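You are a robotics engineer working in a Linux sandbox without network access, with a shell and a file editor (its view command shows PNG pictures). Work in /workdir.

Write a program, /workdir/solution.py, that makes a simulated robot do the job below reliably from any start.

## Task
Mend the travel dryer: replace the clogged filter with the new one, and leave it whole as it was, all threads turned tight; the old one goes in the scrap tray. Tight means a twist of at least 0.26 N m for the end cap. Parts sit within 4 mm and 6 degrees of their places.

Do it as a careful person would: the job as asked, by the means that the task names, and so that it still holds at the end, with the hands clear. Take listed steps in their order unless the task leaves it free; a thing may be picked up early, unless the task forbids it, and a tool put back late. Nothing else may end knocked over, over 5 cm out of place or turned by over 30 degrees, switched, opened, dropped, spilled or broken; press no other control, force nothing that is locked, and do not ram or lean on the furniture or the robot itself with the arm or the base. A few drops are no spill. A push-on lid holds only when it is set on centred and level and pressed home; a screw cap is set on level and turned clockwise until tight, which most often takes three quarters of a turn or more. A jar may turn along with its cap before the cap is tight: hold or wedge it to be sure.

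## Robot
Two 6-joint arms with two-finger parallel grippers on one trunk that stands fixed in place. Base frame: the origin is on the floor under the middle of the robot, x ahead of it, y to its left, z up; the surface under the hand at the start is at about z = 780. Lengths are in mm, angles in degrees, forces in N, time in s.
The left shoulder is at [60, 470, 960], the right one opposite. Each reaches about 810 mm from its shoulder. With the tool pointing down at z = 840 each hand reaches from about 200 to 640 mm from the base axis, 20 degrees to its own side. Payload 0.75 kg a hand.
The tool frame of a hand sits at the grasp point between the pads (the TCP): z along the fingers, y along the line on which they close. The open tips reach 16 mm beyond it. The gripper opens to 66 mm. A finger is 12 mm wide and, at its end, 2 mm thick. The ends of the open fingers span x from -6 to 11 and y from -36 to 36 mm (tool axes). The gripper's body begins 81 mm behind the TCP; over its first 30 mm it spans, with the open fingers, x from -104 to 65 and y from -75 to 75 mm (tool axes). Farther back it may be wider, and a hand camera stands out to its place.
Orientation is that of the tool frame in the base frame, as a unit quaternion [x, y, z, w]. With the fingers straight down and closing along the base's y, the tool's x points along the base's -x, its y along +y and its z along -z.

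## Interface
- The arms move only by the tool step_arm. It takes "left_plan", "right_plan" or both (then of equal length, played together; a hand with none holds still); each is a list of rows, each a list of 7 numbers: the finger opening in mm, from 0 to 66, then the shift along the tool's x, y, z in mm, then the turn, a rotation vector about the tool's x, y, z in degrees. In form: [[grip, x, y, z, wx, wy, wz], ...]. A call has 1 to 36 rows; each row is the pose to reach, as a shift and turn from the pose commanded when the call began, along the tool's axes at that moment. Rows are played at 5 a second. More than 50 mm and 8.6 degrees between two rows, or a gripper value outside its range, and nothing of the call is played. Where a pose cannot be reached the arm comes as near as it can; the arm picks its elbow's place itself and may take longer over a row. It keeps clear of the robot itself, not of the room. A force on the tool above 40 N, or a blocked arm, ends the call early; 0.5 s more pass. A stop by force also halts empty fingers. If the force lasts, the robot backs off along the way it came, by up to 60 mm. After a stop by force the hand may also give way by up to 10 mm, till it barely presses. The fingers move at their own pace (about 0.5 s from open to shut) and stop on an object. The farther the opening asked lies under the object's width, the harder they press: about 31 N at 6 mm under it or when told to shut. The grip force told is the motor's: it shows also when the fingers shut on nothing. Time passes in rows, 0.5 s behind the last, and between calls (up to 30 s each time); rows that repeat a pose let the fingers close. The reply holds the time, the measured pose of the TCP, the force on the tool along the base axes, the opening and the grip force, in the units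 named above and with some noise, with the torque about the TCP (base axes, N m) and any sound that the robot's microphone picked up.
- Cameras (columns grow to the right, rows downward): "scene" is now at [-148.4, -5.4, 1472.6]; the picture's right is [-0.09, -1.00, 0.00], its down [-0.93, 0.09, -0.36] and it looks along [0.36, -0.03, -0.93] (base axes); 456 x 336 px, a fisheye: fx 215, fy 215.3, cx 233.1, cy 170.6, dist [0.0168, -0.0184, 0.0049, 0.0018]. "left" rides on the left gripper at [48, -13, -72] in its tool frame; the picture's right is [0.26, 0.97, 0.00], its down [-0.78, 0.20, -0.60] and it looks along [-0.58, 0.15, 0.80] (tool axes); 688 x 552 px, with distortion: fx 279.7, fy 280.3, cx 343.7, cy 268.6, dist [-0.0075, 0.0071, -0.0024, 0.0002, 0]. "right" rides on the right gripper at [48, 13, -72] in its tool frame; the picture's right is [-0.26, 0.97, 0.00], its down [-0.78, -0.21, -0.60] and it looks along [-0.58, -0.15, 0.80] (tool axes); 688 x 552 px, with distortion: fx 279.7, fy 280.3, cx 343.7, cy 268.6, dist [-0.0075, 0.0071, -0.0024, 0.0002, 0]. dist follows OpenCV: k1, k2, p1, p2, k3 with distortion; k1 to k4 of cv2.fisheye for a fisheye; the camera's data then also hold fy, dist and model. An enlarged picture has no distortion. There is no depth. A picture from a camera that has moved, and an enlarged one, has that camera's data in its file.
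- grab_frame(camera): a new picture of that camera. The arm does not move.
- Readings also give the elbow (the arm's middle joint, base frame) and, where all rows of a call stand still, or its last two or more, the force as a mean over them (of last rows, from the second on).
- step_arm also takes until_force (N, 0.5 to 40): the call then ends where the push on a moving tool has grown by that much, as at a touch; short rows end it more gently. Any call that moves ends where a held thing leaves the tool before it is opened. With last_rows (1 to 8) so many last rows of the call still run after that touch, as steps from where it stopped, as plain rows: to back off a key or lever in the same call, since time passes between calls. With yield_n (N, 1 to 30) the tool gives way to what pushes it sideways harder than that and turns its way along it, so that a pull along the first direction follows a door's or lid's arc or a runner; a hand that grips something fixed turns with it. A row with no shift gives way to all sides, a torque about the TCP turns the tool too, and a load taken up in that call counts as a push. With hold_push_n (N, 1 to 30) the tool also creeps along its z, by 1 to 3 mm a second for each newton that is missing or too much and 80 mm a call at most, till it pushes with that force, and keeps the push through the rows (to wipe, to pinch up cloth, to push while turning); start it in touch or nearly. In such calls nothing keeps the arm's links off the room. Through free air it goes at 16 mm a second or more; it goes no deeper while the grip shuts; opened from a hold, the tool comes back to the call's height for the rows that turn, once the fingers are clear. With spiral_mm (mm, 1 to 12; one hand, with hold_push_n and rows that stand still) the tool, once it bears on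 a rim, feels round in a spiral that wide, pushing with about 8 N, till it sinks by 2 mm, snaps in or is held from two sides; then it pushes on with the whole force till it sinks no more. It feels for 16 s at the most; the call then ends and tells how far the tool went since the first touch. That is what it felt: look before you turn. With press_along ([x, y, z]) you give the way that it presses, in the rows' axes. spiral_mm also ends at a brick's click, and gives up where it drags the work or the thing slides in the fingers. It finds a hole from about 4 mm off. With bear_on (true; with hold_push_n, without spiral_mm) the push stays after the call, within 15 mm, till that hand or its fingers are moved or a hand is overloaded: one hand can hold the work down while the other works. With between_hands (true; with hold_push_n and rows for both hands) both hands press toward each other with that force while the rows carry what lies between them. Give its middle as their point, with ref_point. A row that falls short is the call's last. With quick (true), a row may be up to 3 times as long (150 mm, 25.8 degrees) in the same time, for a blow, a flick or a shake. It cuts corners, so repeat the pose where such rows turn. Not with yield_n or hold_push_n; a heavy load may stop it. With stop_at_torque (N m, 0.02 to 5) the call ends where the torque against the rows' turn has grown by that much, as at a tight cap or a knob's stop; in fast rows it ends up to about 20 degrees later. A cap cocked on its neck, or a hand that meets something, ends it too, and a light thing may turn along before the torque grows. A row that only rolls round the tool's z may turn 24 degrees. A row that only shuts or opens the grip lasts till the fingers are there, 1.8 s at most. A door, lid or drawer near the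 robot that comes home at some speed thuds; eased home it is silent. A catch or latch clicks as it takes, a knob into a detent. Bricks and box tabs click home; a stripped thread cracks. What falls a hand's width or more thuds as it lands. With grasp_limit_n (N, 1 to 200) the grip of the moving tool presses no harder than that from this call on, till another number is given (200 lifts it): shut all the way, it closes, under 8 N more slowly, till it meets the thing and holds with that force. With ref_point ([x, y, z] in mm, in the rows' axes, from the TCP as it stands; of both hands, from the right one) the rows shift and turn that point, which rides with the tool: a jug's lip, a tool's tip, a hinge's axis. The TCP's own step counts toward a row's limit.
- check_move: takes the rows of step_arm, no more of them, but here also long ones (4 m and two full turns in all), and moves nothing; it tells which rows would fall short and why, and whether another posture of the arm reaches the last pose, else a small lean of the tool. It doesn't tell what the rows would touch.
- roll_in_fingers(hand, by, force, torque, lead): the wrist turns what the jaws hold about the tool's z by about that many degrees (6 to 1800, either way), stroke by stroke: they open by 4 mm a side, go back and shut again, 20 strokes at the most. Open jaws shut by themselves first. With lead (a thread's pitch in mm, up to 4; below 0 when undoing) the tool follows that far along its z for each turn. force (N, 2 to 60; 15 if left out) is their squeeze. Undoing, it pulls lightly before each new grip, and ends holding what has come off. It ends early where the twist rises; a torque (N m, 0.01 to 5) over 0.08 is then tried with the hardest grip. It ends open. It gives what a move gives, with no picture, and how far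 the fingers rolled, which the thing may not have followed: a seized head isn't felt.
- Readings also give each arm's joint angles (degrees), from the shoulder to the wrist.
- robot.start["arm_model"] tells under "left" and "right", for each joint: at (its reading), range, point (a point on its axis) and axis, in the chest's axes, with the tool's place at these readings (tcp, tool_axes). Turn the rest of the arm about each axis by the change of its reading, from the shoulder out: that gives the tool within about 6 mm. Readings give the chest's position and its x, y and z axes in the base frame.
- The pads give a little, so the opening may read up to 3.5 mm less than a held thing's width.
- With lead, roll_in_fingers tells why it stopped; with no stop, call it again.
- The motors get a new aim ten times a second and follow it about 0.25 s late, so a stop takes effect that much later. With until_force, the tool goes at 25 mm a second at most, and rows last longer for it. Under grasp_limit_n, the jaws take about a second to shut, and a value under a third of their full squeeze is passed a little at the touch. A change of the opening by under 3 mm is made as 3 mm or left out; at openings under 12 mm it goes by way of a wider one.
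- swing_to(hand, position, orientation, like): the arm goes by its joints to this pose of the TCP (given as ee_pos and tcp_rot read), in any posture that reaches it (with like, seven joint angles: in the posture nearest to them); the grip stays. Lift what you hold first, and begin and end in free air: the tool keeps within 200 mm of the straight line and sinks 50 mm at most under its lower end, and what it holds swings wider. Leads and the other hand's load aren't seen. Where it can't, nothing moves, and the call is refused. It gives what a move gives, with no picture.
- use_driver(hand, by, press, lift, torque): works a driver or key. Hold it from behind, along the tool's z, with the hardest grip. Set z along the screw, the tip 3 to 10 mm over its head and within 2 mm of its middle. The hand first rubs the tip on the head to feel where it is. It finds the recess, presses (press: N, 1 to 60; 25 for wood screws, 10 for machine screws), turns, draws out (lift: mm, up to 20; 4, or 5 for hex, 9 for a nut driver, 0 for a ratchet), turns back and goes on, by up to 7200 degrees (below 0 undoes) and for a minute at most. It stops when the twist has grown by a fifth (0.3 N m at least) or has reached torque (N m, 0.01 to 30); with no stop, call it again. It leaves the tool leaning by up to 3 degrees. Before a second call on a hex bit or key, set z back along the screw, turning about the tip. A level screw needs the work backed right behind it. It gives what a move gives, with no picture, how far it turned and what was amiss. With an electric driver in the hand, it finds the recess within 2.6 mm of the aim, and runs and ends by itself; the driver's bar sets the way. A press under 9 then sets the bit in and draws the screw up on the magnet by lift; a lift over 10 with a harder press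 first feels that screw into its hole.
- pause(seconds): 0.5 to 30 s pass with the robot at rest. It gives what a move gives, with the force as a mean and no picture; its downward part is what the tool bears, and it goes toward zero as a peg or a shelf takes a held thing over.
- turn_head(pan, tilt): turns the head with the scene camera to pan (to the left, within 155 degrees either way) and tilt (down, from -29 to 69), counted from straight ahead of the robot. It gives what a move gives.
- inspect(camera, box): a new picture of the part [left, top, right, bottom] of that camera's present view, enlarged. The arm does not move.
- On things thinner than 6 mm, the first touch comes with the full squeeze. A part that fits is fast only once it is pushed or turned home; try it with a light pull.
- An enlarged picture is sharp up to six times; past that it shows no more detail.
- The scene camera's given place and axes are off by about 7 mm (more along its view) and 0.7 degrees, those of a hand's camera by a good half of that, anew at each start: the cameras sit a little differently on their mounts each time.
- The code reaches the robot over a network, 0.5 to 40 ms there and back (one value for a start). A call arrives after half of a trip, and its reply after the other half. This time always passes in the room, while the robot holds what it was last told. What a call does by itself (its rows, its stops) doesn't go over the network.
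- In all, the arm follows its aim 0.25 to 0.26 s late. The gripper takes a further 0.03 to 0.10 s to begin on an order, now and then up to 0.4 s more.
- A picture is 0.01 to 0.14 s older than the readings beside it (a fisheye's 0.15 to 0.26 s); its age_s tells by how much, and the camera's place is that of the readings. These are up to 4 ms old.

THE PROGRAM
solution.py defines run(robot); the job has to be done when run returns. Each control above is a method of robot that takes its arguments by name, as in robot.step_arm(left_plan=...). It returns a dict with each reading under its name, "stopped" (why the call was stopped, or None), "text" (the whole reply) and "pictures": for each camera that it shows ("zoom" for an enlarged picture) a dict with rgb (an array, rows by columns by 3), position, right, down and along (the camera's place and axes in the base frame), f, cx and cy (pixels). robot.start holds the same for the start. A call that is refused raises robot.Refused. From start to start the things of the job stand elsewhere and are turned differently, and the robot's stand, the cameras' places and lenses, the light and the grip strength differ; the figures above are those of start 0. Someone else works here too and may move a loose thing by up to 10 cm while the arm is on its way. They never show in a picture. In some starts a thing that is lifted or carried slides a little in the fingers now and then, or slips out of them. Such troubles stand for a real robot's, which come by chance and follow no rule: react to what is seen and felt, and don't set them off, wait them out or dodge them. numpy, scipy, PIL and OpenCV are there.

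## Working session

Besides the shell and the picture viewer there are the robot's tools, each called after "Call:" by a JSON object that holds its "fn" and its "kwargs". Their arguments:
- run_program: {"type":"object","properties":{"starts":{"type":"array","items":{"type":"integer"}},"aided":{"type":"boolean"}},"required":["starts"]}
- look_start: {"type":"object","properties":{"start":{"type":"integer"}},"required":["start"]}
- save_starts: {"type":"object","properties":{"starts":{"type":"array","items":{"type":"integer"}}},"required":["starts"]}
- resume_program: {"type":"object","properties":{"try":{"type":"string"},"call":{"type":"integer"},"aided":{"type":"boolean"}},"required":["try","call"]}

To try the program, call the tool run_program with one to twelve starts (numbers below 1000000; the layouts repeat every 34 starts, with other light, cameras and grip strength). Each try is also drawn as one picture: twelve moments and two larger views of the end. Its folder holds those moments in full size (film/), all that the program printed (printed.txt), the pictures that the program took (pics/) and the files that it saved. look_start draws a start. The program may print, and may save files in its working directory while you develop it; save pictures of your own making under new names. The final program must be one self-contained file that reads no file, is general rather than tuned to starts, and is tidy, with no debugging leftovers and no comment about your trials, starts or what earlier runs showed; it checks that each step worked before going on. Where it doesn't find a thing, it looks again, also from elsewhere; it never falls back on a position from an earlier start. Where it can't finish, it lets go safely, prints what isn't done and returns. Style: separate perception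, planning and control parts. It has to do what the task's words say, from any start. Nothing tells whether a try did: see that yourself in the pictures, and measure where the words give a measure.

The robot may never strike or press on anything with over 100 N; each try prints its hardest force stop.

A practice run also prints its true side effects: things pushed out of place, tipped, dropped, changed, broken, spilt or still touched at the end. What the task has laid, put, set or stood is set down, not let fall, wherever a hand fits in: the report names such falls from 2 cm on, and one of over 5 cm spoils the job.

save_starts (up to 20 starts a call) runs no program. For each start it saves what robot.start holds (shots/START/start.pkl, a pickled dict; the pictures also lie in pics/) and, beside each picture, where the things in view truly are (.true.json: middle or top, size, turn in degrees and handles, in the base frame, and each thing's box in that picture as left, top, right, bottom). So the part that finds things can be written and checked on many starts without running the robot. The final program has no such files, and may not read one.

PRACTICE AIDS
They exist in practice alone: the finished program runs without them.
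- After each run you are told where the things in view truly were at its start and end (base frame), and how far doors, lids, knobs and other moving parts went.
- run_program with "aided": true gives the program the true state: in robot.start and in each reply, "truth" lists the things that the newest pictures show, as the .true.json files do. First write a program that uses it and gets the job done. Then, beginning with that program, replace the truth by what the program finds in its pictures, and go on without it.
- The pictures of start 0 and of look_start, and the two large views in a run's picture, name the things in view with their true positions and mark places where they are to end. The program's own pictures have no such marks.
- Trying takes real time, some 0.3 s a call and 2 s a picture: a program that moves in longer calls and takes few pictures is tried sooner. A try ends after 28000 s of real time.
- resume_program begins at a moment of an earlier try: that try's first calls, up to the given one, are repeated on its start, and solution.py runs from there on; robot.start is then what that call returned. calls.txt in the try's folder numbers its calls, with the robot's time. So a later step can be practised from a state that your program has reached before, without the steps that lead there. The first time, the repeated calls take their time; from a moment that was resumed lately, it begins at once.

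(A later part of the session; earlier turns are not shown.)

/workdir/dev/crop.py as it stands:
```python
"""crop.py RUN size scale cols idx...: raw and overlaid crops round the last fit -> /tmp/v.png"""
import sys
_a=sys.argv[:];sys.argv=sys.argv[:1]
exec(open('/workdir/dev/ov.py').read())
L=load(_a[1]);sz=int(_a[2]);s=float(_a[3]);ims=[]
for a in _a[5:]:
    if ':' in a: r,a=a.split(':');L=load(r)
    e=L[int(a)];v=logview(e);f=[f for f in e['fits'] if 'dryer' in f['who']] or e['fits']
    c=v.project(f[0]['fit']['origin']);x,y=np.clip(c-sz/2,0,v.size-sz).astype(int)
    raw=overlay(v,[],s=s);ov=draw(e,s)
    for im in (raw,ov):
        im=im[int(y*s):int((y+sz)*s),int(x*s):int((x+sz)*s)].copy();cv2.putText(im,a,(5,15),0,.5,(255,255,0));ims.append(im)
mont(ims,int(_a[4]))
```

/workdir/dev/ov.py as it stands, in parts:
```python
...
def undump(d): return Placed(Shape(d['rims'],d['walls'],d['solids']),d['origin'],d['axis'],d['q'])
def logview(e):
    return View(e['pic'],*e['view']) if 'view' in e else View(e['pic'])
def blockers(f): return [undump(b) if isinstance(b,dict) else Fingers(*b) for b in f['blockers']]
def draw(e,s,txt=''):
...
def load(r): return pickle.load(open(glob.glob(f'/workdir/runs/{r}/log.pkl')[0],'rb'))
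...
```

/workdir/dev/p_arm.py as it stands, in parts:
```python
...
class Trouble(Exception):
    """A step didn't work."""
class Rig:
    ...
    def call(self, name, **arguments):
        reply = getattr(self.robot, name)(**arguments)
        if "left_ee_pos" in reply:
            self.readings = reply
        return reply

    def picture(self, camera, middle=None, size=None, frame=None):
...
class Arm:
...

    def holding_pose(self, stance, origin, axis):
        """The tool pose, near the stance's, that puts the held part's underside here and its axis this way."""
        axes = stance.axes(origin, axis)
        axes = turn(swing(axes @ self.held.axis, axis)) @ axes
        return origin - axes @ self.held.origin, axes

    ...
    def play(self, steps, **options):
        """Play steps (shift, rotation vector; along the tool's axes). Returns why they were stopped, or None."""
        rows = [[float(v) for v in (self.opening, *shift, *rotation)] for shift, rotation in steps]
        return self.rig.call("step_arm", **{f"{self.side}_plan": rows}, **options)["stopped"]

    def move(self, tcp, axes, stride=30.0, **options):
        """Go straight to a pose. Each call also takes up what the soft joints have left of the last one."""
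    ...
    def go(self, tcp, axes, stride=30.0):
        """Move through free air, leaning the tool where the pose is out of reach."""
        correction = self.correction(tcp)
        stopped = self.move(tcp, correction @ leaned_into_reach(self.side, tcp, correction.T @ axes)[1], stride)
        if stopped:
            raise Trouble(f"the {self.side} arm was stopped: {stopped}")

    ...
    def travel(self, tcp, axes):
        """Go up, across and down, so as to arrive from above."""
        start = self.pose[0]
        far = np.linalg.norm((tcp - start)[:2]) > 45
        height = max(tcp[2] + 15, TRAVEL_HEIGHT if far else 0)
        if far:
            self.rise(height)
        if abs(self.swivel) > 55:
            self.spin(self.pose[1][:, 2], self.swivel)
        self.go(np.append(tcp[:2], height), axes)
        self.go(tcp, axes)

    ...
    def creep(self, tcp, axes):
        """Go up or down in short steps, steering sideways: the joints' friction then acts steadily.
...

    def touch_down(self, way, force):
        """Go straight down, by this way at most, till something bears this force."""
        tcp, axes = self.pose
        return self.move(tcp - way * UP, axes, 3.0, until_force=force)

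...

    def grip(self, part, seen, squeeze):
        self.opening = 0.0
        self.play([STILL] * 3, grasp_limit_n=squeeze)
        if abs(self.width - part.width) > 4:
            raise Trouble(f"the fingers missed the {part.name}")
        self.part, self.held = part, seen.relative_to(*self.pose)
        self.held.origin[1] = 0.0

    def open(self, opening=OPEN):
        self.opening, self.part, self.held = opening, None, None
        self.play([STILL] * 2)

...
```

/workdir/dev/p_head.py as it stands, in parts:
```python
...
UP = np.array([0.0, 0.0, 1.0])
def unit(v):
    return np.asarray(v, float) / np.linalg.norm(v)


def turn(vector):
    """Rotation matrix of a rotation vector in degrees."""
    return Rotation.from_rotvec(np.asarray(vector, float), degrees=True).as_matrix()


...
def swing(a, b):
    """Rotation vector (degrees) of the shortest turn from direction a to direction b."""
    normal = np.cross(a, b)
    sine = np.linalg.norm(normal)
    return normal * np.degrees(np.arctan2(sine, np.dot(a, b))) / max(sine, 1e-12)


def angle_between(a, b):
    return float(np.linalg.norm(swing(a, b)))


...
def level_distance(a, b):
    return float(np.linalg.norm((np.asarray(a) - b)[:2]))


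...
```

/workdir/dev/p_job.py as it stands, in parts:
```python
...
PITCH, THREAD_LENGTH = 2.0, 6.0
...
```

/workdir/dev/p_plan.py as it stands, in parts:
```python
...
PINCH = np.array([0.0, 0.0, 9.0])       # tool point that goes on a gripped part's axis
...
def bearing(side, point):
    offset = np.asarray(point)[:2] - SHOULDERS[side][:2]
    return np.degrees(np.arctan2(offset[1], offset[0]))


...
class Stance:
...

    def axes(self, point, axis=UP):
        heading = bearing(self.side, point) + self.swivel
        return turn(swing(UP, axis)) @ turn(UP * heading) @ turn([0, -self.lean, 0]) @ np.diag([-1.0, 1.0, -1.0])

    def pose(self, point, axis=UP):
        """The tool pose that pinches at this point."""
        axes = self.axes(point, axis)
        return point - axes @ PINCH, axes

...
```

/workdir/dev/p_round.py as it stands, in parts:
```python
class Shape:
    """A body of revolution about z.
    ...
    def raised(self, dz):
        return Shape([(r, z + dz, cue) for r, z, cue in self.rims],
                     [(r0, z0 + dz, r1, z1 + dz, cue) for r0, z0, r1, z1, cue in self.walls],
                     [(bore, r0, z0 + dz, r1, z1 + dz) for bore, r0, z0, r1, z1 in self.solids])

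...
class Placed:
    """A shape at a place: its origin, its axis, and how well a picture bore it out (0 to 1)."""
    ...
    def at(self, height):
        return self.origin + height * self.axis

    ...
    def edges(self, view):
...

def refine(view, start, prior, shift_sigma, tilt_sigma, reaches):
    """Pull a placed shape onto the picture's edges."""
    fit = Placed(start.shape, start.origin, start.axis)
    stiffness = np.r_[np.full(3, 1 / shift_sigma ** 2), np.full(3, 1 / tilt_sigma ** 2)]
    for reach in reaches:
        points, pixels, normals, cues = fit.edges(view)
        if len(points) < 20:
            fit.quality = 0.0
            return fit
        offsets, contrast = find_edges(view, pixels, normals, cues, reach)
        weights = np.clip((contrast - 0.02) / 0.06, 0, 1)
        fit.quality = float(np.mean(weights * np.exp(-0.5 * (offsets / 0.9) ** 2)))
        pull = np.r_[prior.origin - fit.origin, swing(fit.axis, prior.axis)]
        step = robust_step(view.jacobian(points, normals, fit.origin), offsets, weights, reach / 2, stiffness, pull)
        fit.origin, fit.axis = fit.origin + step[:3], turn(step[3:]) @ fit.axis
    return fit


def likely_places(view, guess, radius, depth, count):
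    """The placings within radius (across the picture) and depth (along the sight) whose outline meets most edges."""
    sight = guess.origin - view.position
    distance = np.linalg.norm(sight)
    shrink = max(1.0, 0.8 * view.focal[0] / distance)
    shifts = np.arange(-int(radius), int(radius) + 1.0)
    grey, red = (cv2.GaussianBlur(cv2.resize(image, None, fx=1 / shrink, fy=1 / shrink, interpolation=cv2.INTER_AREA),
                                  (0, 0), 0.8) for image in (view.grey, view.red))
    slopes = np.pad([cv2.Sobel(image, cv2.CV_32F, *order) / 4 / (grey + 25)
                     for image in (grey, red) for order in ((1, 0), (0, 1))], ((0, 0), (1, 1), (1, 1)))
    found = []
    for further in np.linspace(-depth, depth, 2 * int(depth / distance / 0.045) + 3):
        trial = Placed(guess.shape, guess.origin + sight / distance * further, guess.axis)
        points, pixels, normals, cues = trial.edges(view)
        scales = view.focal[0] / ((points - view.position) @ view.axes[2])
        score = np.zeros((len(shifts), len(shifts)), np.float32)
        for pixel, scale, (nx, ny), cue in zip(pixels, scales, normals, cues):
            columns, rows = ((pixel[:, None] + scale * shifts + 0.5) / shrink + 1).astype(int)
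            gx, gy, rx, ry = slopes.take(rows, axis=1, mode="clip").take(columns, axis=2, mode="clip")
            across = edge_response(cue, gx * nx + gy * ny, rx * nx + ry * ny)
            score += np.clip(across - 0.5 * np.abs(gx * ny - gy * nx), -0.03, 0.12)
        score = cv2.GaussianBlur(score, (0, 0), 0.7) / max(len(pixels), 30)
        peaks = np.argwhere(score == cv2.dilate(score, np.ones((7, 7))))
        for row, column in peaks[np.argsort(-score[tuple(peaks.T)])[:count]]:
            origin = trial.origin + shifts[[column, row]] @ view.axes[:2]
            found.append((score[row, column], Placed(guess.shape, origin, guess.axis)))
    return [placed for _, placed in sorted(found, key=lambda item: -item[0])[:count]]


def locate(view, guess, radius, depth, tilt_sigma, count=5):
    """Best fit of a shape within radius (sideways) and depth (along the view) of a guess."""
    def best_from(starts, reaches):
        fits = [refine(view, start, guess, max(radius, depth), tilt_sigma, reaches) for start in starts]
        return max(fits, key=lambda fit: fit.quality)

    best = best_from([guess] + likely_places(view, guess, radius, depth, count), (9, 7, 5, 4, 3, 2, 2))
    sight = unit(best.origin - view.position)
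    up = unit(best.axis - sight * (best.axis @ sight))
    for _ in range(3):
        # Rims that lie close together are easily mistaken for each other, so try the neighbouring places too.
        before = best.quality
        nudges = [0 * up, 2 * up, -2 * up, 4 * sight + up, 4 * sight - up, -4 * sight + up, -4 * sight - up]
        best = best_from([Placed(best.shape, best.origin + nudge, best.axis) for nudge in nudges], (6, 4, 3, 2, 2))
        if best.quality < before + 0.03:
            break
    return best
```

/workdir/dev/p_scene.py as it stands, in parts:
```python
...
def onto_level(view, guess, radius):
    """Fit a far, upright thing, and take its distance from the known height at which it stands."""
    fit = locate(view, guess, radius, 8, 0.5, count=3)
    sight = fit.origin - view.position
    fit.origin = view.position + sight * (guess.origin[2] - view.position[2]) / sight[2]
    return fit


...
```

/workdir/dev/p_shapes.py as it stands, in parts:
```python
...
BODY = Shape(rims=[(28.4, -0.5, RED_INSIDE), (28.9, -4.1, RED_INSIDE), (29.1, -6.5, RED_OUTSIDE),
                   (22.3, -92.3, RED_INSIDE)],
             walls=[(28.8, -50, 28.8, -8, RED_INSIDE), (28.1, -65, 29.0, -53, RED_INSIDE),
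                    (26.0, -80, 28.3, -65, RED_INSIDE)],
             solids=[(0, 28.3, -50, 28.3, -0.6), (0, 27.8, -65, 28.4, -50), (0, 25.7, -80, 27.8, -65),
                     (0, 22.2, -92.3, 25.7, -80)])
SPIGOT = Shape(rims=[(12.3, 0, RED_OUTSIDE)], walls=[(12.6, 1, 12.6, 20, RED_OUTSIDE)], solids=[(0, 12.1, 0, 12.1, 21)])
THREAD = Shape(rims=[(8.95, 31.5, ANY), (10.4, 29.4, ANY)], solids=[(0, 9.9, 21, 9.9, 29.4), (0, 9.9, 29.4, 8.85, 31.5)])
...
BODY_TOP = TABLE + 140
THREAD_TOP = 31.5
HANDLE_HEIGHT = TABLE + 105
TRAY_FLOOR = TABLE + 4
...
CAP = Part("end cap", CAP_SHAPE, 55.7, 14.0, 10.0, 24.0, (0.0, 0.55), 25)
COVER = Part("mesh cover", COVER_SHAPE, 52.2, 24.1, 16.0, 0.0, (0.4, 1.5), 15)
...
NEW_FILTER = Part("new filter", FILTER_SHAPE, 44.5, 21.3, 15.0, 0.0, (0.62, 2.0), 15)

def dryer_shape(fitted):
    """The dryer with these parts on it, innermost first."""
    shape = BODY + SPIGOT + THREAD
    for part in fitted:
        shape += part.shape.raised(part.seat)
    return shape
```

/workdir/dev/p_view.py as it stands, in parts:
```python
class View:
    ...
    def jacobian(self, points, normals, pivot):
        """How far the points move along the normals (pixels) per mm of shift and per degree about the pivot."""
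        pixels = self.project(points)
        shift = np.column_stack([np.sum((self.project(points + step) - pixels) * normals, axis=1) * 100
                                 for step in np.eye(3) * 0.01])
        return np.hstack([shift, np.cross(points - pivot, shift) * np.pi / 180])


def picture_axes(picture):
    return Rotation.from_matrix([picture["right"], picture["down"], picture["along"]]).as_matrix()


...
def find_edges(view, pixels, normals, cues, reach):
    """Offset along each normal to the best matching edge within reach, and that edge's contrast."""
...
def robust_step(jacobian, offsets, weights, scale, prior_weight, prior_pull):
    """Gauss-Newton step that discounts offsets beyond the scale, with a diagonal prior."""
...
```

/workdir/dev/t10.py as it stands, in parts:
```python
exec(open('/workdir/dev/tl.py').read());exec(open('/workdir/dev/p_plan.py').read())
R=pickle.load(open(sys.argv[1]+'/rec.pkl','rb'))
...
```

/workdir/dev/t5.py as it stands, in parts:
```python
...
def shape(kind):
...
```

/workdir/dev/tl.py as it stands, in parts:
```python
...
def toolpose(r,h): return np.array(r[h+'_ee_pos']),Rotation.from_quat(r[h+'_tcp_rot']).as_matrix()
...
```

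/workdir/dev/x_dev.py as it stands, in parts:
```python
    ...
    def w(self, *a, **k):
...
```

View /tmp/v.png

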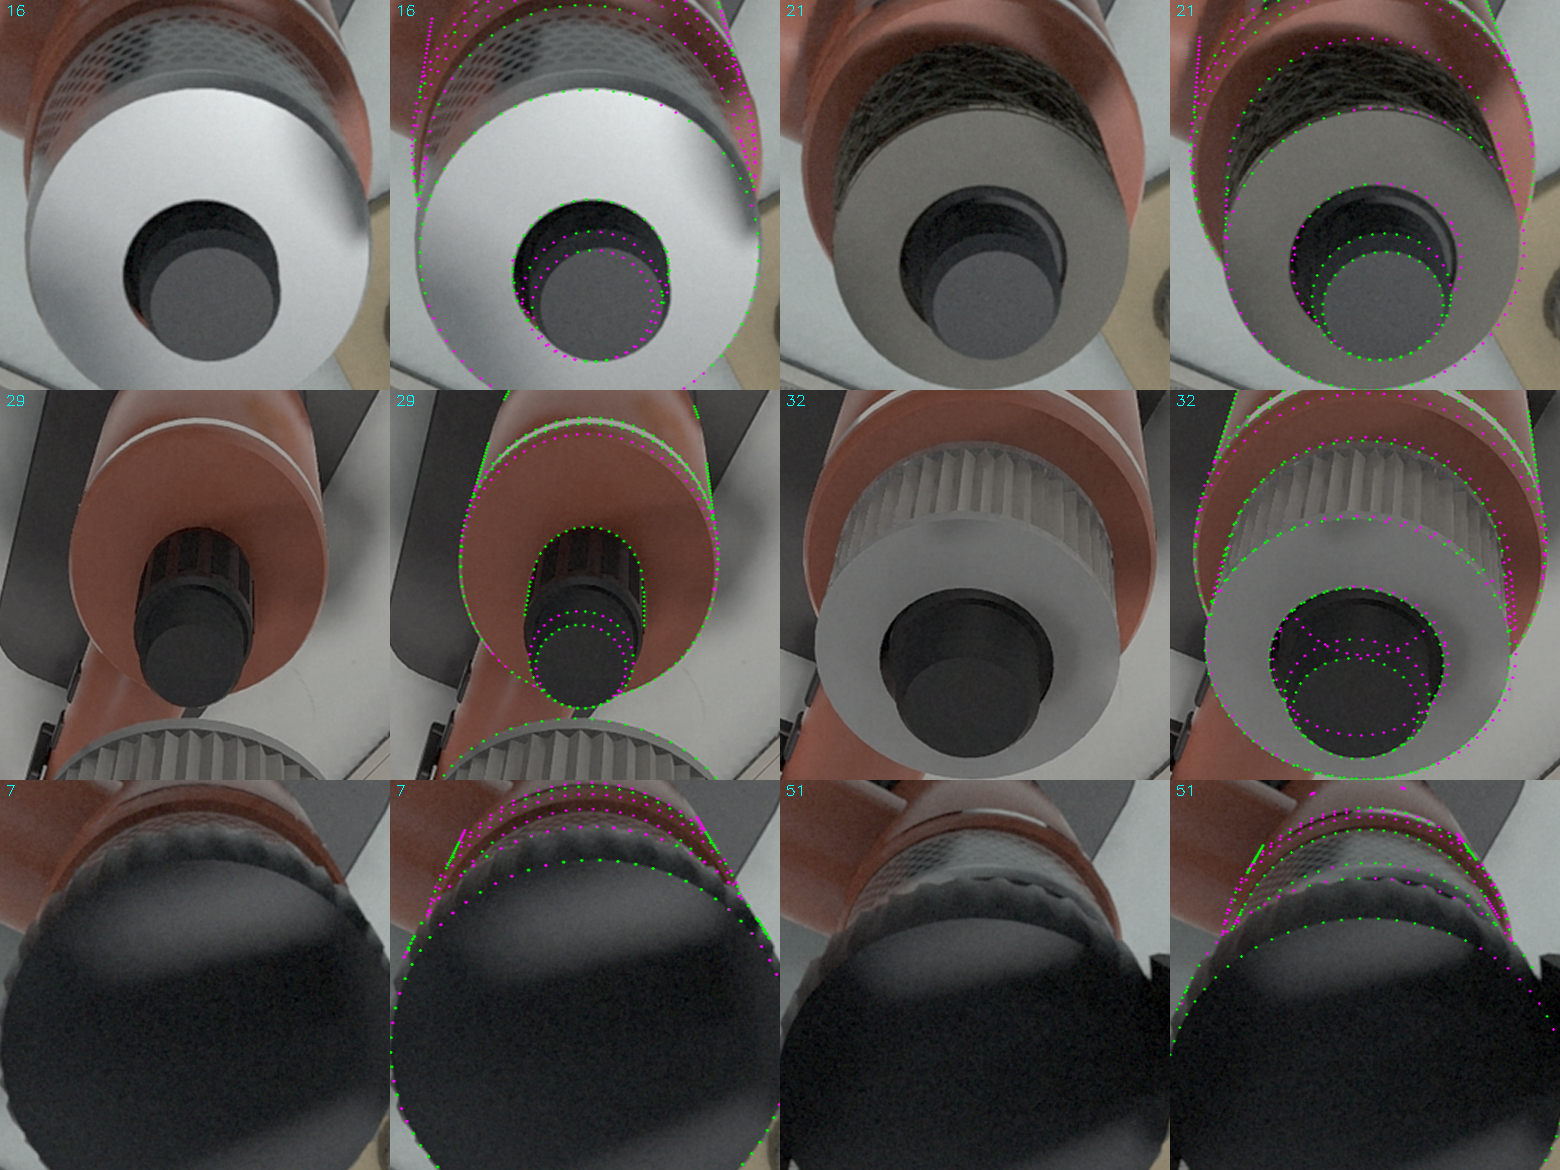

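```bash
cd /workdir
cat > dev/t11.py <<'EOF'
import sys
_a=sys.argv[:];sys.argv=sys.argv[:1]
exec(open('/workdir/dev/ov.py').read())
CORE=BODY+SPIGOT+THREAD
for r in _a[1:]:
    L=load(r);print(r)
    for i,e in enumerate(L):
        for f in e['fits']:
            if 'dryer' not in f['who']: continue
            v=logview(e);v.blockers=blockers(f);w=undump(f['fit'])
            n=len(w.shape.rims)-len(CORE.rims)
            cap=any(abs(x[0]-27.4)<.01 for x in w.shape.rims)
            c=CORE+CAP.shape.raised(CAP.seat) if cap else CORE
            core=Placed(Shape(c.rims,c.walls,w.shape.solids),w.origin,w.axis)
            g=refine(v,core,core,5,2,(6,5,4,3,2,2))
            # in the frame of the readings
            p,R=toolpose(e['read'],e['cam']);Rc=v.axes.T@picture_axes(e['pic'])
            fb=f['blockers'][0];C=R@fb[1].T
            def rd(x): return p+C@(x.at(31.5)-p),swing(UP,C@x.axis)[:2]
            lean=angle_between(R[:,2],-UP)
            print('%2d %s n%d%s lean%2.0f h%3.0f'%(i,e['cam'][0],n,'H' if len(f['blockers'])>1 else ' ',lean,p[2]-920),'q%.2f'%w.quality,*[np.round(x,1) for x in rd(w)],'| q%.2f'%g.quality,len(g.edges(v)[0]),*[np.round(x,1) for x in rd(g)])
EOF
python3 dev/t11.py 025_start0 025_start2 | head -70
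```

```text
025_start0
 6 r n10  lean 0 h105 q0.54 [345.2  -4.7 954.1] [ 1.4 -2.5] | q0.54 306 [345.1  -4.8 954.4] [ 1.  -2.5]
 7 r n10  lean 3 h 68 q0.47 [341.5  -4.  953.2] [ 1.2 -2.5] | q0.47 260 [341.4  -4.1 953.2] [ 1.2 -2.5]
 8 r n8H lean 2 h 41 q0.56 [341.   -3.2 953.5] [ 1.5 -2.4] | q0.62 143 [341.   -3.1 953.6] [ 1.4 -2.4]
 9 r n8H lean 2 h 45 q0.54 [341.2  -3.8 953.6] [ 1.5 -2.3] | q0.60 145 [341.3  -3.8 953.6] [ 1.5 -2.3]
10 r n8H lean 3 h 50 q0.51 [340.9  -3.7 953.7] [ 1.4 -2.3] | q0.58 147 [340.9  -3.7 953.8] [ 1.4 -2.3]
11 r n8H lean 3 h 52 q0.51 [340.9  -3.7 953.6] [ 1.5 -2.4] | q0.57 147 [340.9  -3.7 953.7] [ 1.4 -2.4]
12 r n8H lean 3 h 63 q0.43 [343.1  -4.3 956.6] [ 2.1 -1.8] | q0.41 153 [342.1  -3.5 955.3] [ 1.4 -2.5]
16 r n8  lean23 h 94 q0.35 [342.9  -3.7 954.4] [ 2.4 -0.8] | q0.54 243 [341.2  -3.7 955.9] [ 2.1 -1.8]
17 r n8  lean22 h 50 q0.37 [341.2  -4.9 955.1] [ 1.8 -0.9] | q0.54 235 [340.   -4.6 955.5] [ 1.6 -1.7]
21 r n4  lean23 h 92 q0.50 [341.1  -4.4 956.2] [ 1.7 -1.7] | q0.59 269 [341.1  -4.3 956.1] [ 1.7 -1.7]
22 r n4  lean22 h 50 q0.48 [339.5  -4.8 955.7] [ 1.7 -1.8] | q0.56 245 [339.5  -4.7 955.6] [ 1.7 -1.8]
29 l n0H lean20 h111 q0.67 [340.1 -13.4 952.5] [-0.3  0.8] | q0.67 326 [340.1 -13.4 952.5] [-0.3  0.8]
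30 l n0H lean19 h 69 q0.72 [340.4 -13.4 952.4] [-0.3  0.7] | q0.72 237 [340.4 -13.4 952.4] [-0.3  0.7]
31 l n0H lean20 h 23 q0.70 [341.2 -12.8 951.4] [-0.3  0.8] | q0.70 226 [341.2 -12.8 951.4] [-0.3  0.8]
32 l n4  lean19 h 73 q0.53 [340.5 -13.2 952.2] [-0.3  0.7] | q0.65 258 [340.6 -13.2 952.1] [-0.3  0.8]
43 r n4H lean22 h111 q0.56 [342.2  -4.  955.3] [ 1.8 -1.8] | q0.49 253 [342.1  -4.1 956.5] [ 1.8 -1.8]
44 r n4H lean22 h 74 q0.53 [340.5  -4.5 955.5] [ 1.8 -1.8] | q0.50 191 [340.4  -4.6 956.3] [ 1.7 -1.8]
45 r n4H lean22 h 26 q0.56 [338.6  -5.3 955.4] [ 1.7 -1.7] | q0.56 234 [338.6  -5.3 955.4] [ 1.7 -1.7]
46 r n8  lean21 h 78 q0.43 [341.6  -5.6 955.4] [ 2.3 -1.6] | q0.57 248 [341.2  -4.6 956. ] [ 1.7 -1.8]
50 r n8H lean 4 h 92 q0.43 [343.2  -6.9 946.4] [ 4.3 -2.3] | q0.33 155 [342.2  -6.9 948.6] [ 4.1 -3.2]
51 r n8H lean 4 h 58 q0.44 [340.   -9.5 956. ] [ 6.3 -4.4] | q0.39 134 [337.  -11.2 958.9] [ 7.7 -8.4]
52 r n8H lean 6 h 51 q0.40 [339.6  -9.7 957.8] [ 7.  -5.1] | q0.33 128 [336.5  -9.6 957. ] [ 6.6 -9.7]
58 r n10  lean 2 h112 q0.37 [347.2  -3.4 932. ] [ 2.8 -2.9] | q0.36 298 [347.1  -3.5 932.2] [ 2.8 -2.9]
59 r n10  lean 4 h 43 q0.33 [342.6  -3.6 932.6] [ 2.8 -4.4] | q0.30 258 [342.6  -3.7 932.7] [ 2.9 -4.4]
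60 r n8H lean 3 h 18 q0.31 [341.5  -5.  933.2] [ 2.4 -1.9] | q0.26 157 [342.1  -4.1 927.8] [ 1.8 -1.5]
61 r n8H lean 3 h 25 q0.34 [344.7  -4.  940.2] [1.  1.4] | q0.22 155 [341.6  -5.4 936.3] [ 2.2 -1.3]
62 r n8H lean 2 h 20 q0.37 [348.   -2.5 937.5] [-0.5  2.9] | q0.28 131 [347.4  -2.1 934.9] [-0.8  2.5]
63 r n8H lean 3 h 23 q0.31 [347.1  -1.6 933.2] [-1.   2.1] | q0.27 152 [345.2  -3.5 928.3] [0.7 0.5]
64 r n8H lean 2 h 20 q0.34 [347.9  -1.  934.3] [-1.3  3.4] | q0.25 157 [347.2  -0.6 938. ] [-1.5  2.7]
65 r n8H lean 4 h 22 q0.32 [349.1  -1.8 935.3] [-0.8  3.5] | q0.27 145 [347.1  -2.8 926.2] [-0.   2.2]
66 r n8H lean 4 h 26 q0.33 [345.8  -2.  938.1] [-0.4  1.7] | q0.20 191 [345.6  -3.  939.2] [0.2 1.5]
71 r n10  lean 4 h 90 q0.39 [347.4   2.1 929.1] [ 1.8 -2. ] | q0.38 302 [347.4   2.  929.1] [ 1.7 -2. ]
72 r n10  lean 2 h 39 q0.28 [340.8  -3.6 929.1] [ 0.9 -6.7] | q0.27 226 [340.5  -3.7 929.4] [ 0.7 -7.5]
025_start2
 6 l n10  lean 0 h106 q0.65 [319.2  80.9 951.3] [1.7 1. ] | q0.65 292 [319.2  80.9 951.3] [1.7 1. ]
 7 l n10  lean 3 h102 q0.67 [319.4  81.4 950.9] [1.6 0.9] | q0.68 304 [319.3  81.4 951. ] [1.6 0.9]
 8 l n10  lean 1 h 67 q0.59 [319.1  81.  950.4] [1.9 1.1] | q0.60 264 [319.1  81.  950.4] [1.9 1.1]
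 9 l n8H lean 3 h 42 q0.42 [320.9  78.5 951.5] [1.3 0.9] | q0.47 147 [321.   78.4 951.8] [1.4 0.9]
10 l n8H lean 3 h 42 q0.41 [320.6  78.2 952. ] [1.3 0.8] | q0.45 149 [320.7  78.1 952.3] [1.3 0.9]
11 l n8H lean 3 h 44 q0.44 [321.1  78.2 951.6] [1.4 0.9] | q0.46 149 [321.2  78.2 951.6] [1.4 0.9]
12 l n8H lean 3 h 46 q0.48 [321.1  77.9 952. ] [1.4 0.8] | q0.45 149 [321.1  78.  951.6] [1.4 0.9]
13 l n8H lean 2 h 57 q0.54 [319.4  78.  952.6] [1.5 0.9] | q0.39 156 [319.4  77.8 953. ] [1.6 0.9]
17 l n8  lean19 h 89 q0.56 [318.4  80.6 949.2] [1.6 1.1] | q0.65 253 [318.3  80.6 949.4] [1.6 1. ]
18 l n8  lean18 h 46 q0.56 [319.3  80.  949. ] [1.6 1. ] | q0.67 233 [319.2  80.1 949. ] [1.6 1. ]
22 r n4  lean19 h 71 q0.53 [309.4  84.8 953.8] [ 2.4 -1.1] | q0.54 258 [309.5  84.3 954. ] [ 2.9 -0.9]
23 r n4  lean23 h 49 q0.52 [309.   82.8 954.5] [ 2.3 -1. ] | q0.53 239 [309.1  82.4 954.4] [ 2.9 -0.9]
31 l n0H lean18 h112 q0.69 [318.3  81.3 949. ] [1.6 1. ] | q0.69 326 [318.3  81.3 949. ] [1.6 1. ]
32 l n0H lean17 h 67 q0.69 [318.6  80.6 949.5] [1.6 1. ] | q0.69 249 [318.6  80.6 949.5] [1.6 1. ]
33 l n0H lean18 h 20 q0.71 [320.2  79.6 949.2] [1.6 1.3] | q0.71 228 [320.2  79.6 949.2] [1.6 1.3]
34 l n4  lean16 h 60 q0.52 [319.2  80.5 949.6] [1.5 1. ] | q0.68 256 [319.2  80.5 949.5] [1.5 1. ]
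38 l n4H lean18 h109 q0.52 [318.2  81.3 949.6] [1.5 1. ] | q0.63 269 [318.2  81.3 949.5] [1.5 1. ]
39 l n4H lean18 h 70 q0.52 [318.9  80.7 949.6] [1.5 1. ] | q0.68 192 [318.8  80.7 949.8] [1.5 1. ]
40 l n4H lean18 h 21 q0.71 [319.4  79.4 949.3] [1.5 1. ] | q0.71 233 [319.4  79.4 949.3] [1.5 1. ]
41 l n8  lean16 h 62 q0.62 [319.   80.1 948.6] [1.5 1.3] | q0.68 244 [318.6  80.3 949.5] [1.5 1. ]
45 l n8H lean 2 h101 q0.61 [318.9  81.1 951.4] [1.4 1.2] | q0.50 166 [318.3  80.7 954.1] [1.8 0.7]
46 l n8H lean 3 h 63 q0.61 [319.2  80.3 952.2] [1.4 1.1] | q0.52 154 [319.   80.1 952.6] [1.7 0.9]
47 l n8H lean 2 h 49 q0.53 [320.5  80.4 952.4] [1.7 1. ] | q0.58 153 [320.5  80.3 952.2] [1.7 1. ]
48 l n8H lean 2 h 47 q0.40 [319.8  78.4 950.1] [2.1 0.6] | q0.40 147 [320.5  79.  952.2] [1.4 1. ]
49 l n8H lean 2 h 45 q0.40 [320.1  77.4 949.4] [2.2 0.4] | q0.39 146 [320.5  77.3 952.5] [2.1 0.6]
50 l n8H lean 3 h 43 q0.36 [320.2  76.4 951. ] [2.9 0.1] | q0.44 149 [321.2  77.8 952.3] [1.5 1. ]
51 l n8H lean 3 h 39 q0.39 [320.3  77.1 949.9] [2.3 0.4] | q0.44 147 [321.1  77.8 952.1] [1.5 1. ]
52 l n8H lean 3 h 40 q0.55 [319.5  80.1 952. ] [1.7 0.9] | q0.61 147 [319.5  80.1 952.1] [1.7 0.9]
53 l n8H lean 3 h 40 q0.53 [319.8  80.1 952.4] [1.6 0.9] | q0.59 147 [319.8  80.1 952.4] [1.6 0.9]
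```

```bash
cd /workdir && cp dev/p_round.py dev/old_round.py && python3 - <<'EOF'
s=open('dev/p_round.py').read()
a=s.index('def refine(');b=s.index('def likely_places(')
s=s[:a]+'''def refine(view, start, guess, leeway, reaches):
    """Pull a placed shape onto the picture's edges.

    The leeway (sideways and in height in mm, tilt in degrees) is how far it may lie from the guess.
    """
    fit = Placed(start.shape, start.origin, start.axis)
    stiffness = 30 / np.repeat(leeway, (2, 1, 3)) ** 2
    for reach in reaches:
        points, pixels, normals, cues = fit.edges(view)
        if len(points) < 20:
            return Placed(fit.shape, guess.origin, guess.axis)
        offsets, contrast = find_edges(view, pixels, normals, cues, reach)
        weights = np.clip((contrast - 0.02) / 0.06, 0, 1)
        fit.quality = float(np.mean(weights * np.exp(-0.5 * (offsets / 0.9) ** 2)))
        pull = np.r_[guess.origin - fit.origin, swing(fit.axis, guess.axis)]
        step = robust_step(view.jacobian(points, normals, fit.origin), offsets, weights, reach / 2, stiffness, pull)
        fit.origin, fit.axis = fit.origin + step[:3], turn(step[3:]) @ fit.axis
    off = level_distance(fit.origin, guess.origin), abs(fit.origin[2] - guess.origin[2]), angle_between(fit.axis, guess.axis)
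    return fit if np.all(np.subtract(off, leeway) < 1) else Placed(fit.shape, guess.origin, guess.axis)


'''+s[b:]
a=s.index('def locate(');b=s.index('    sight = unit(best.origin')
s=s[:a]+'''def locate(view, guess, leeway, count=5):
    """Best fit of a shape within a leeway of a guess."""
    def best_from(starts, reaches):
        return max((refine(view, start, guess, leeway, reaches) for start in starts), key=lambda fit: fit.quality)

    likely = likely_places(view, guess, leeway[0] + leeway[1] / 2, leeway[1] + leeway[0] / 4, count)
    best = best_from([guess] + likely, (9, 7, 5, 4, 3, 2, 2))
'''+s[b:]
s=s.replace('''        nudges = [0 * up, 2 * up, -2 * up, 4 * sight + up, 4 * sight - up, -4 * sight + up, -4 * sight - up]
        best = best_from([Placed(best.shape, best.origin + nudge, best.axis) for nudge in nudges], (6, 4, 3, 2, 2))
''','''        nudges = [0 * up, 2 * up, -2 * up, 4 * sight + up, 4 * sight - up, -4 * sight + up, -4 * sight - up]
        near = best_from([Placed(best.shape, best.origin + nudge, best.axis) for nudge in nudges], (6, 4, 3, 2, 2))
        best = max(near, best, key=lambda fit: fit.quality)
''')
open('dev/p_round.py','w').write(s)
s=open('dev/p_shapes.py').read()
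a=s.index('def dryer_shape(')
s=s[:a]+'''def dryer_shape(fitted):
    """The dryer with these parts on it, innermost first."""
    shape = BODY + SPIGOT + THREAD
    for part in fitted:
        shape += part.shape.raised(part.seat)
    return shape


def locate_dryer(view, guess, fitted, leeway):
    """Fit the dryer with these parts on it. As they have play on the spigot, they only hide in the last fit."""
    whole = locate(view, Placed(dryer_shape(fitted), guess.origin, guess.axis), leeway)
    if whole.quality == 0 or not fitted:
        return whole
    core = dryer_shape([part for part in fitted if part is CAP])
    start = Placed(Shape(core.rims, core.walls, whole.shape.solids), whole.origin, whole.axis)
    return max(refine(view, start, guess, leeway, (6, 5, 4, 3, 2, 2)), whole, key=lambda fit: fit.quality)


def locate_on_dryer(view, dryer, part):
    """Fit a part where it belongs on the dryer; the cap may stand anywhere on its thread."""
    rise, leeway = (THREAD_LENGTH / 2, (4, 6, 7)) if part is CAP else (0, (3, 3, 3))
    return locate(view, Placed(part.shape, dryer.at(part.seat + rise), dryer.axis), leeway)
'''
s=s.replace('THREAD_TOP = 31.5\n','THREAD_TOP, THREAD_LENGTH, PITCH = 31.5, 6.0, 2.0\n')
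open('dev/p_shapes.py','w').write(s)
s=open('dev/p_scene.py').read()
s=s.replace('fit = locate(view, guess, radius, 8, 0.5, count=3)','fit = locate(view, guess, (radius + 12, 25, 1), count=3)')
open('dev/p_scene.py','w').write(s)
EOF
cat > dev/t12.py <<'EOF'
import sys
_a=sys.argv[:];sys.argv=sys.argv[:1]
exec(open('/workdir/dev/ov.py').read())
ST=[[],[NEW_FILTER],[NEW_FILTER,COVER],[NEW_FILTER,COVER,CAP]]
for r in _a[1:]:
    L=load(r);print(r)
    for i,e in enumerate(L):
        for f in e['fits']:
            if 'dryer' not in f['who'] or f['args'][0]<15 or len(f['blockers'])>1: continue
            v=logview(e);v.blockers=blockers(f);w=undump(f['fit']);g=undump(f['guess']);g.origin[2]=920;g.axis=UP
            out=[]
            t=time.time()
            fs=[locate_dryer(v,g,s,(35,12,8)) for s in ST];t=time.time()-t
            b=max(fs,key=lambda x:x.quality)
            print('%2d n%2d q%.2f'%(i,len(w.shape.rims)-7,w.quality),'hyp',np.array([x.quality for x in fs]),np.round(b.origin-w.origin,1),'parts',np.array([locate_on_dryer(v,b,p).quality for p in ST[3]]),'%.1fs'%t)
EOF
python3 dev/t12.py 025_start0 025_start2 025_start4 019_start1 019_start3
```

```text
025_start0
 6 n10 q0.54 hyp [0.21 0.25 0.26 0.54] [-0. -0.  0.] parts [0.16 0.27 0.76] 2.3s
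16 n 8 q0.35 hyp [0.42 0.51 0.54 0.27] [-1.1 -0.1  1.5] parts [0.25 0.65 0.21] 2.2s
21 n 4 q0.50 hyp [0.49 0.59 0.59 0.32] [ 0.   0.1 -0.2] parts [0.77 0.28 0.21] 2.2s
58 n10 q0.37 hyp [0.41 0.51 0.54 0.31] [-2.5 -1.9 23.2] parts [0.18 0.73 0.12] 2.3s
71 n10 q0.39 hyp [0.43 0.51 0.54 0.29] [-2.5 -5.8 26.3] parts [0.25 0.72 0.21] 2.2s
025_start2
 6 n10 q0.65 hyp [0.3  0.21 0.39 0.65] [-0.   0.   0.1] parts [0.14 0.22 0.75] 2.3s
 7 n10 q0.67 hyp [0.34 0.41 0.43 0.68] [-0.   0.1  0.1] parts [0.18 0.24 0.76] 2.3s
17 n 8 q0.56 hyp [0.52 0.62 0.65 0.41] [-0.   0.1  0.2] parts [0.21 0.74 0.13] 2.2s
22 n 4 q0.53 hyp [0.45 0.54 0.54 0.28] [ 0.  -0.3  0.2] parts [0.73 0.33 0.24] 2.6s
025_start4
 6 n10 q0.60 hyp [0.33 0.4  0.42 0.62] [-0.  0.  0.] parts [0.22 0.25 0.68] 2.4s
22 n 8 q0.45 hyp [0.49 0.6  0.63 0.39] [-0.   0.   0.1] parts [0.22 0.68 0.18] 2.2s
27 n 4 q0.47 hyp [0.47 0.56 0.56 0.29] [-0.  -0.8  0.7] parts [0.75 0.3  0.18] 2.2s
019_start1
 6 n10 q0.66 hyp [0.35 0.23 0.45 0.67] [-0.   0.1  0.1] parts [0.24 0.3  0.76] 2.5s
 7 n10 q0.65 hyp [0.34 0.42 0.44 0.65] [-0.1  0.1  0.1] parts [0.25 0.31 0.72] 2.3s
17 n 8 q0.48 hyp [0.49 0.59 0.62 0.41] [ 0.2 -0.2 -1.1] parts [0.25 0.74 0.22] 2.2s
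22 n 4 q0.53 hyp [0.52 0.63 0.63 0.37] [ 0.   0.1 -0.2] parts [0.76 0.36 0.21] 2.4s
019_start3
 6 n10 q0.67 hyp [0.42 0.26 0.29 0.71] [-0.  0.  0.] parts [0.28 0.31 0.78] 2.6s
 7 n10 q0.49 hyp [0.26 0.21 0.28 0.51] [-0. -0.  0.] parts [0.25 0.28 0.61] 2.2s
23 n 8 q0.41 hyp [0.44 0.54 0.57 0.32] [ 0. -0.  0.] parts [0.25 0.64 0.19] 2.4s
28 n 4 q0.48 hyp [0.48 0.59 0.58 0.35] [ 0.   0.  -0.1] parts [0.74 0.32 0.2 ] 2.4s
```

```bash
cd /workdir && python3 - <<'EOF'
s=open('dev/p_arm.py').read()
s=s.replace('''        reply = getattr(self.robot, name)(**arguments)
''','''        try:
            reply = getattr(self.robot, name)(**arguments)
        except self.robot.Refused as refusal:
            raise Trouble(f"{name} was refused: {refusal}") from refusal
''')
s=s.replace('''    def holding_pose(self, stance, origin, axis):
        """The tool pose, near the stance's, that puts the held part's underside here and its axis this way."""
        axes = stance.axes(origin, axis)
        axes = turn(swing(axes @ self.held.axis, axis)) @ axes
''','''    def holding_pose(self, stance, origin):
        """The tool pose, near the stance's, that has the held part upright with its underside here."""
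        axes = stance.axes(origin)
        axes = turn(swing(axes @ self.held.axis, UP)) @ axes
''')
s=s.replace('''            self.spin(self.pose[1][:, 2], self.swivel)
''','''            self.spin(-self.swivel, axis=-self.pose[1][:, 2])
''')
a=s.index('    def touch_down(');b=s.index('    def grip(')
s=s[:a]+'''    def lower(self, tcp, axes, tolerance):
        """Creep down to a pose; again, from higher up, where that ends too far aside. Returns whether it got down."""
        for attempt in range(4):
            if attempt:
                self.go(tcp + 35 * UP, axes)
            if not self.creep(tcp, axes):
                return False
            if level_distance(self.pose[0], tcp) < tolerance + 0.3 * attempt:
                break
        return True

    def touch_down(self, way, force):
        """Go straight down, by this way at most, till something bears this force."""
        tcp, axes = self.pose
        return self.move(tcp - way * UP, axes, 3.0, until_force=force)

    def spin(self, angle, shift=np.zeros(3), pace=20.0, axis=UP, **options):
        """Turn about the middle of the held part, or else the pinch point, while that shifts."""
        axis, shift = self.pose[1].T @ axis, self.pose[1].T @ shift
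        pivot = self.held.at(self.part.pinch) if self.part else PINCH
        if abs(axis[2]) > np.cos(np.radians(5)):
            axis = np.array([0.0, 0.0, np.sign(axis[2])])
        if abs(axis[2]) < 1 or self.part:
            pace = min(pace, 8.5)
        count = min(int(abs(angle) / pace) + 1, 35)
        shares = np.minimum(np.arange(1, count + 2) / count, 1)
        return self.play([(pivot - turn(axis * angle * share) @ pivot + shift * share, axis * angle * share)
                          for share in shares], **options)

'''+s[b:]
open('dev/p_arm.py','w').write(s)
s=open('dev/p_plan.py').read()
s=s.replace('''    def axes(self, point, axis=UP):
        heading = bearing(self.side, point) + self.swivel
        return turn(swing(UP, axis)) @ turn(UP * heading) @ turn([0, -self.lean, 0]) @ np.diag([-1.0, 1.0, -1.0])

    def pose(self, point, axis=UP):
        """The tool pose that pinches at this point."""
        axes = self.axes(point, axis)
''','''    def axes(self, point):
        heading = bearing(self.side, point) + self.swivel
        return turn(UP * heading) @ turn([0, -self.lean, 0]) @ np.diag([-1.0, 1.0, -1.0])

    def pose(self, point):
        """The tool pose that pinches at this point."""
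        axes = self.axes(point)
''')
open('dev/p_plan.py','w').write(s)
EOF
grep -n "spin 28\|spin 30" runs/019_start1/dev.txt | head -3
```

```text
47: 61   spin 309.9 1.7 l t81 [376.4  14.1 963.3] F [3.4, -4.7, 0.6] M [0.02, -0.03, 0.0] w 54.5 30.0 sw155 
204:288   spin 309.7 l t330 [374.4  14.4 973.2] F [0.0, 0.4, 0.0] M [0.02, -0.01, 0.01] w 66.0 0.0 sw155 
210:295   spin 309.9 l t348 [376.3  14.9 963.3] F [3.4, -4.9, 2.3] M [0.07, 0.09, -0.02] w 66.0 0.0 sw155 
```

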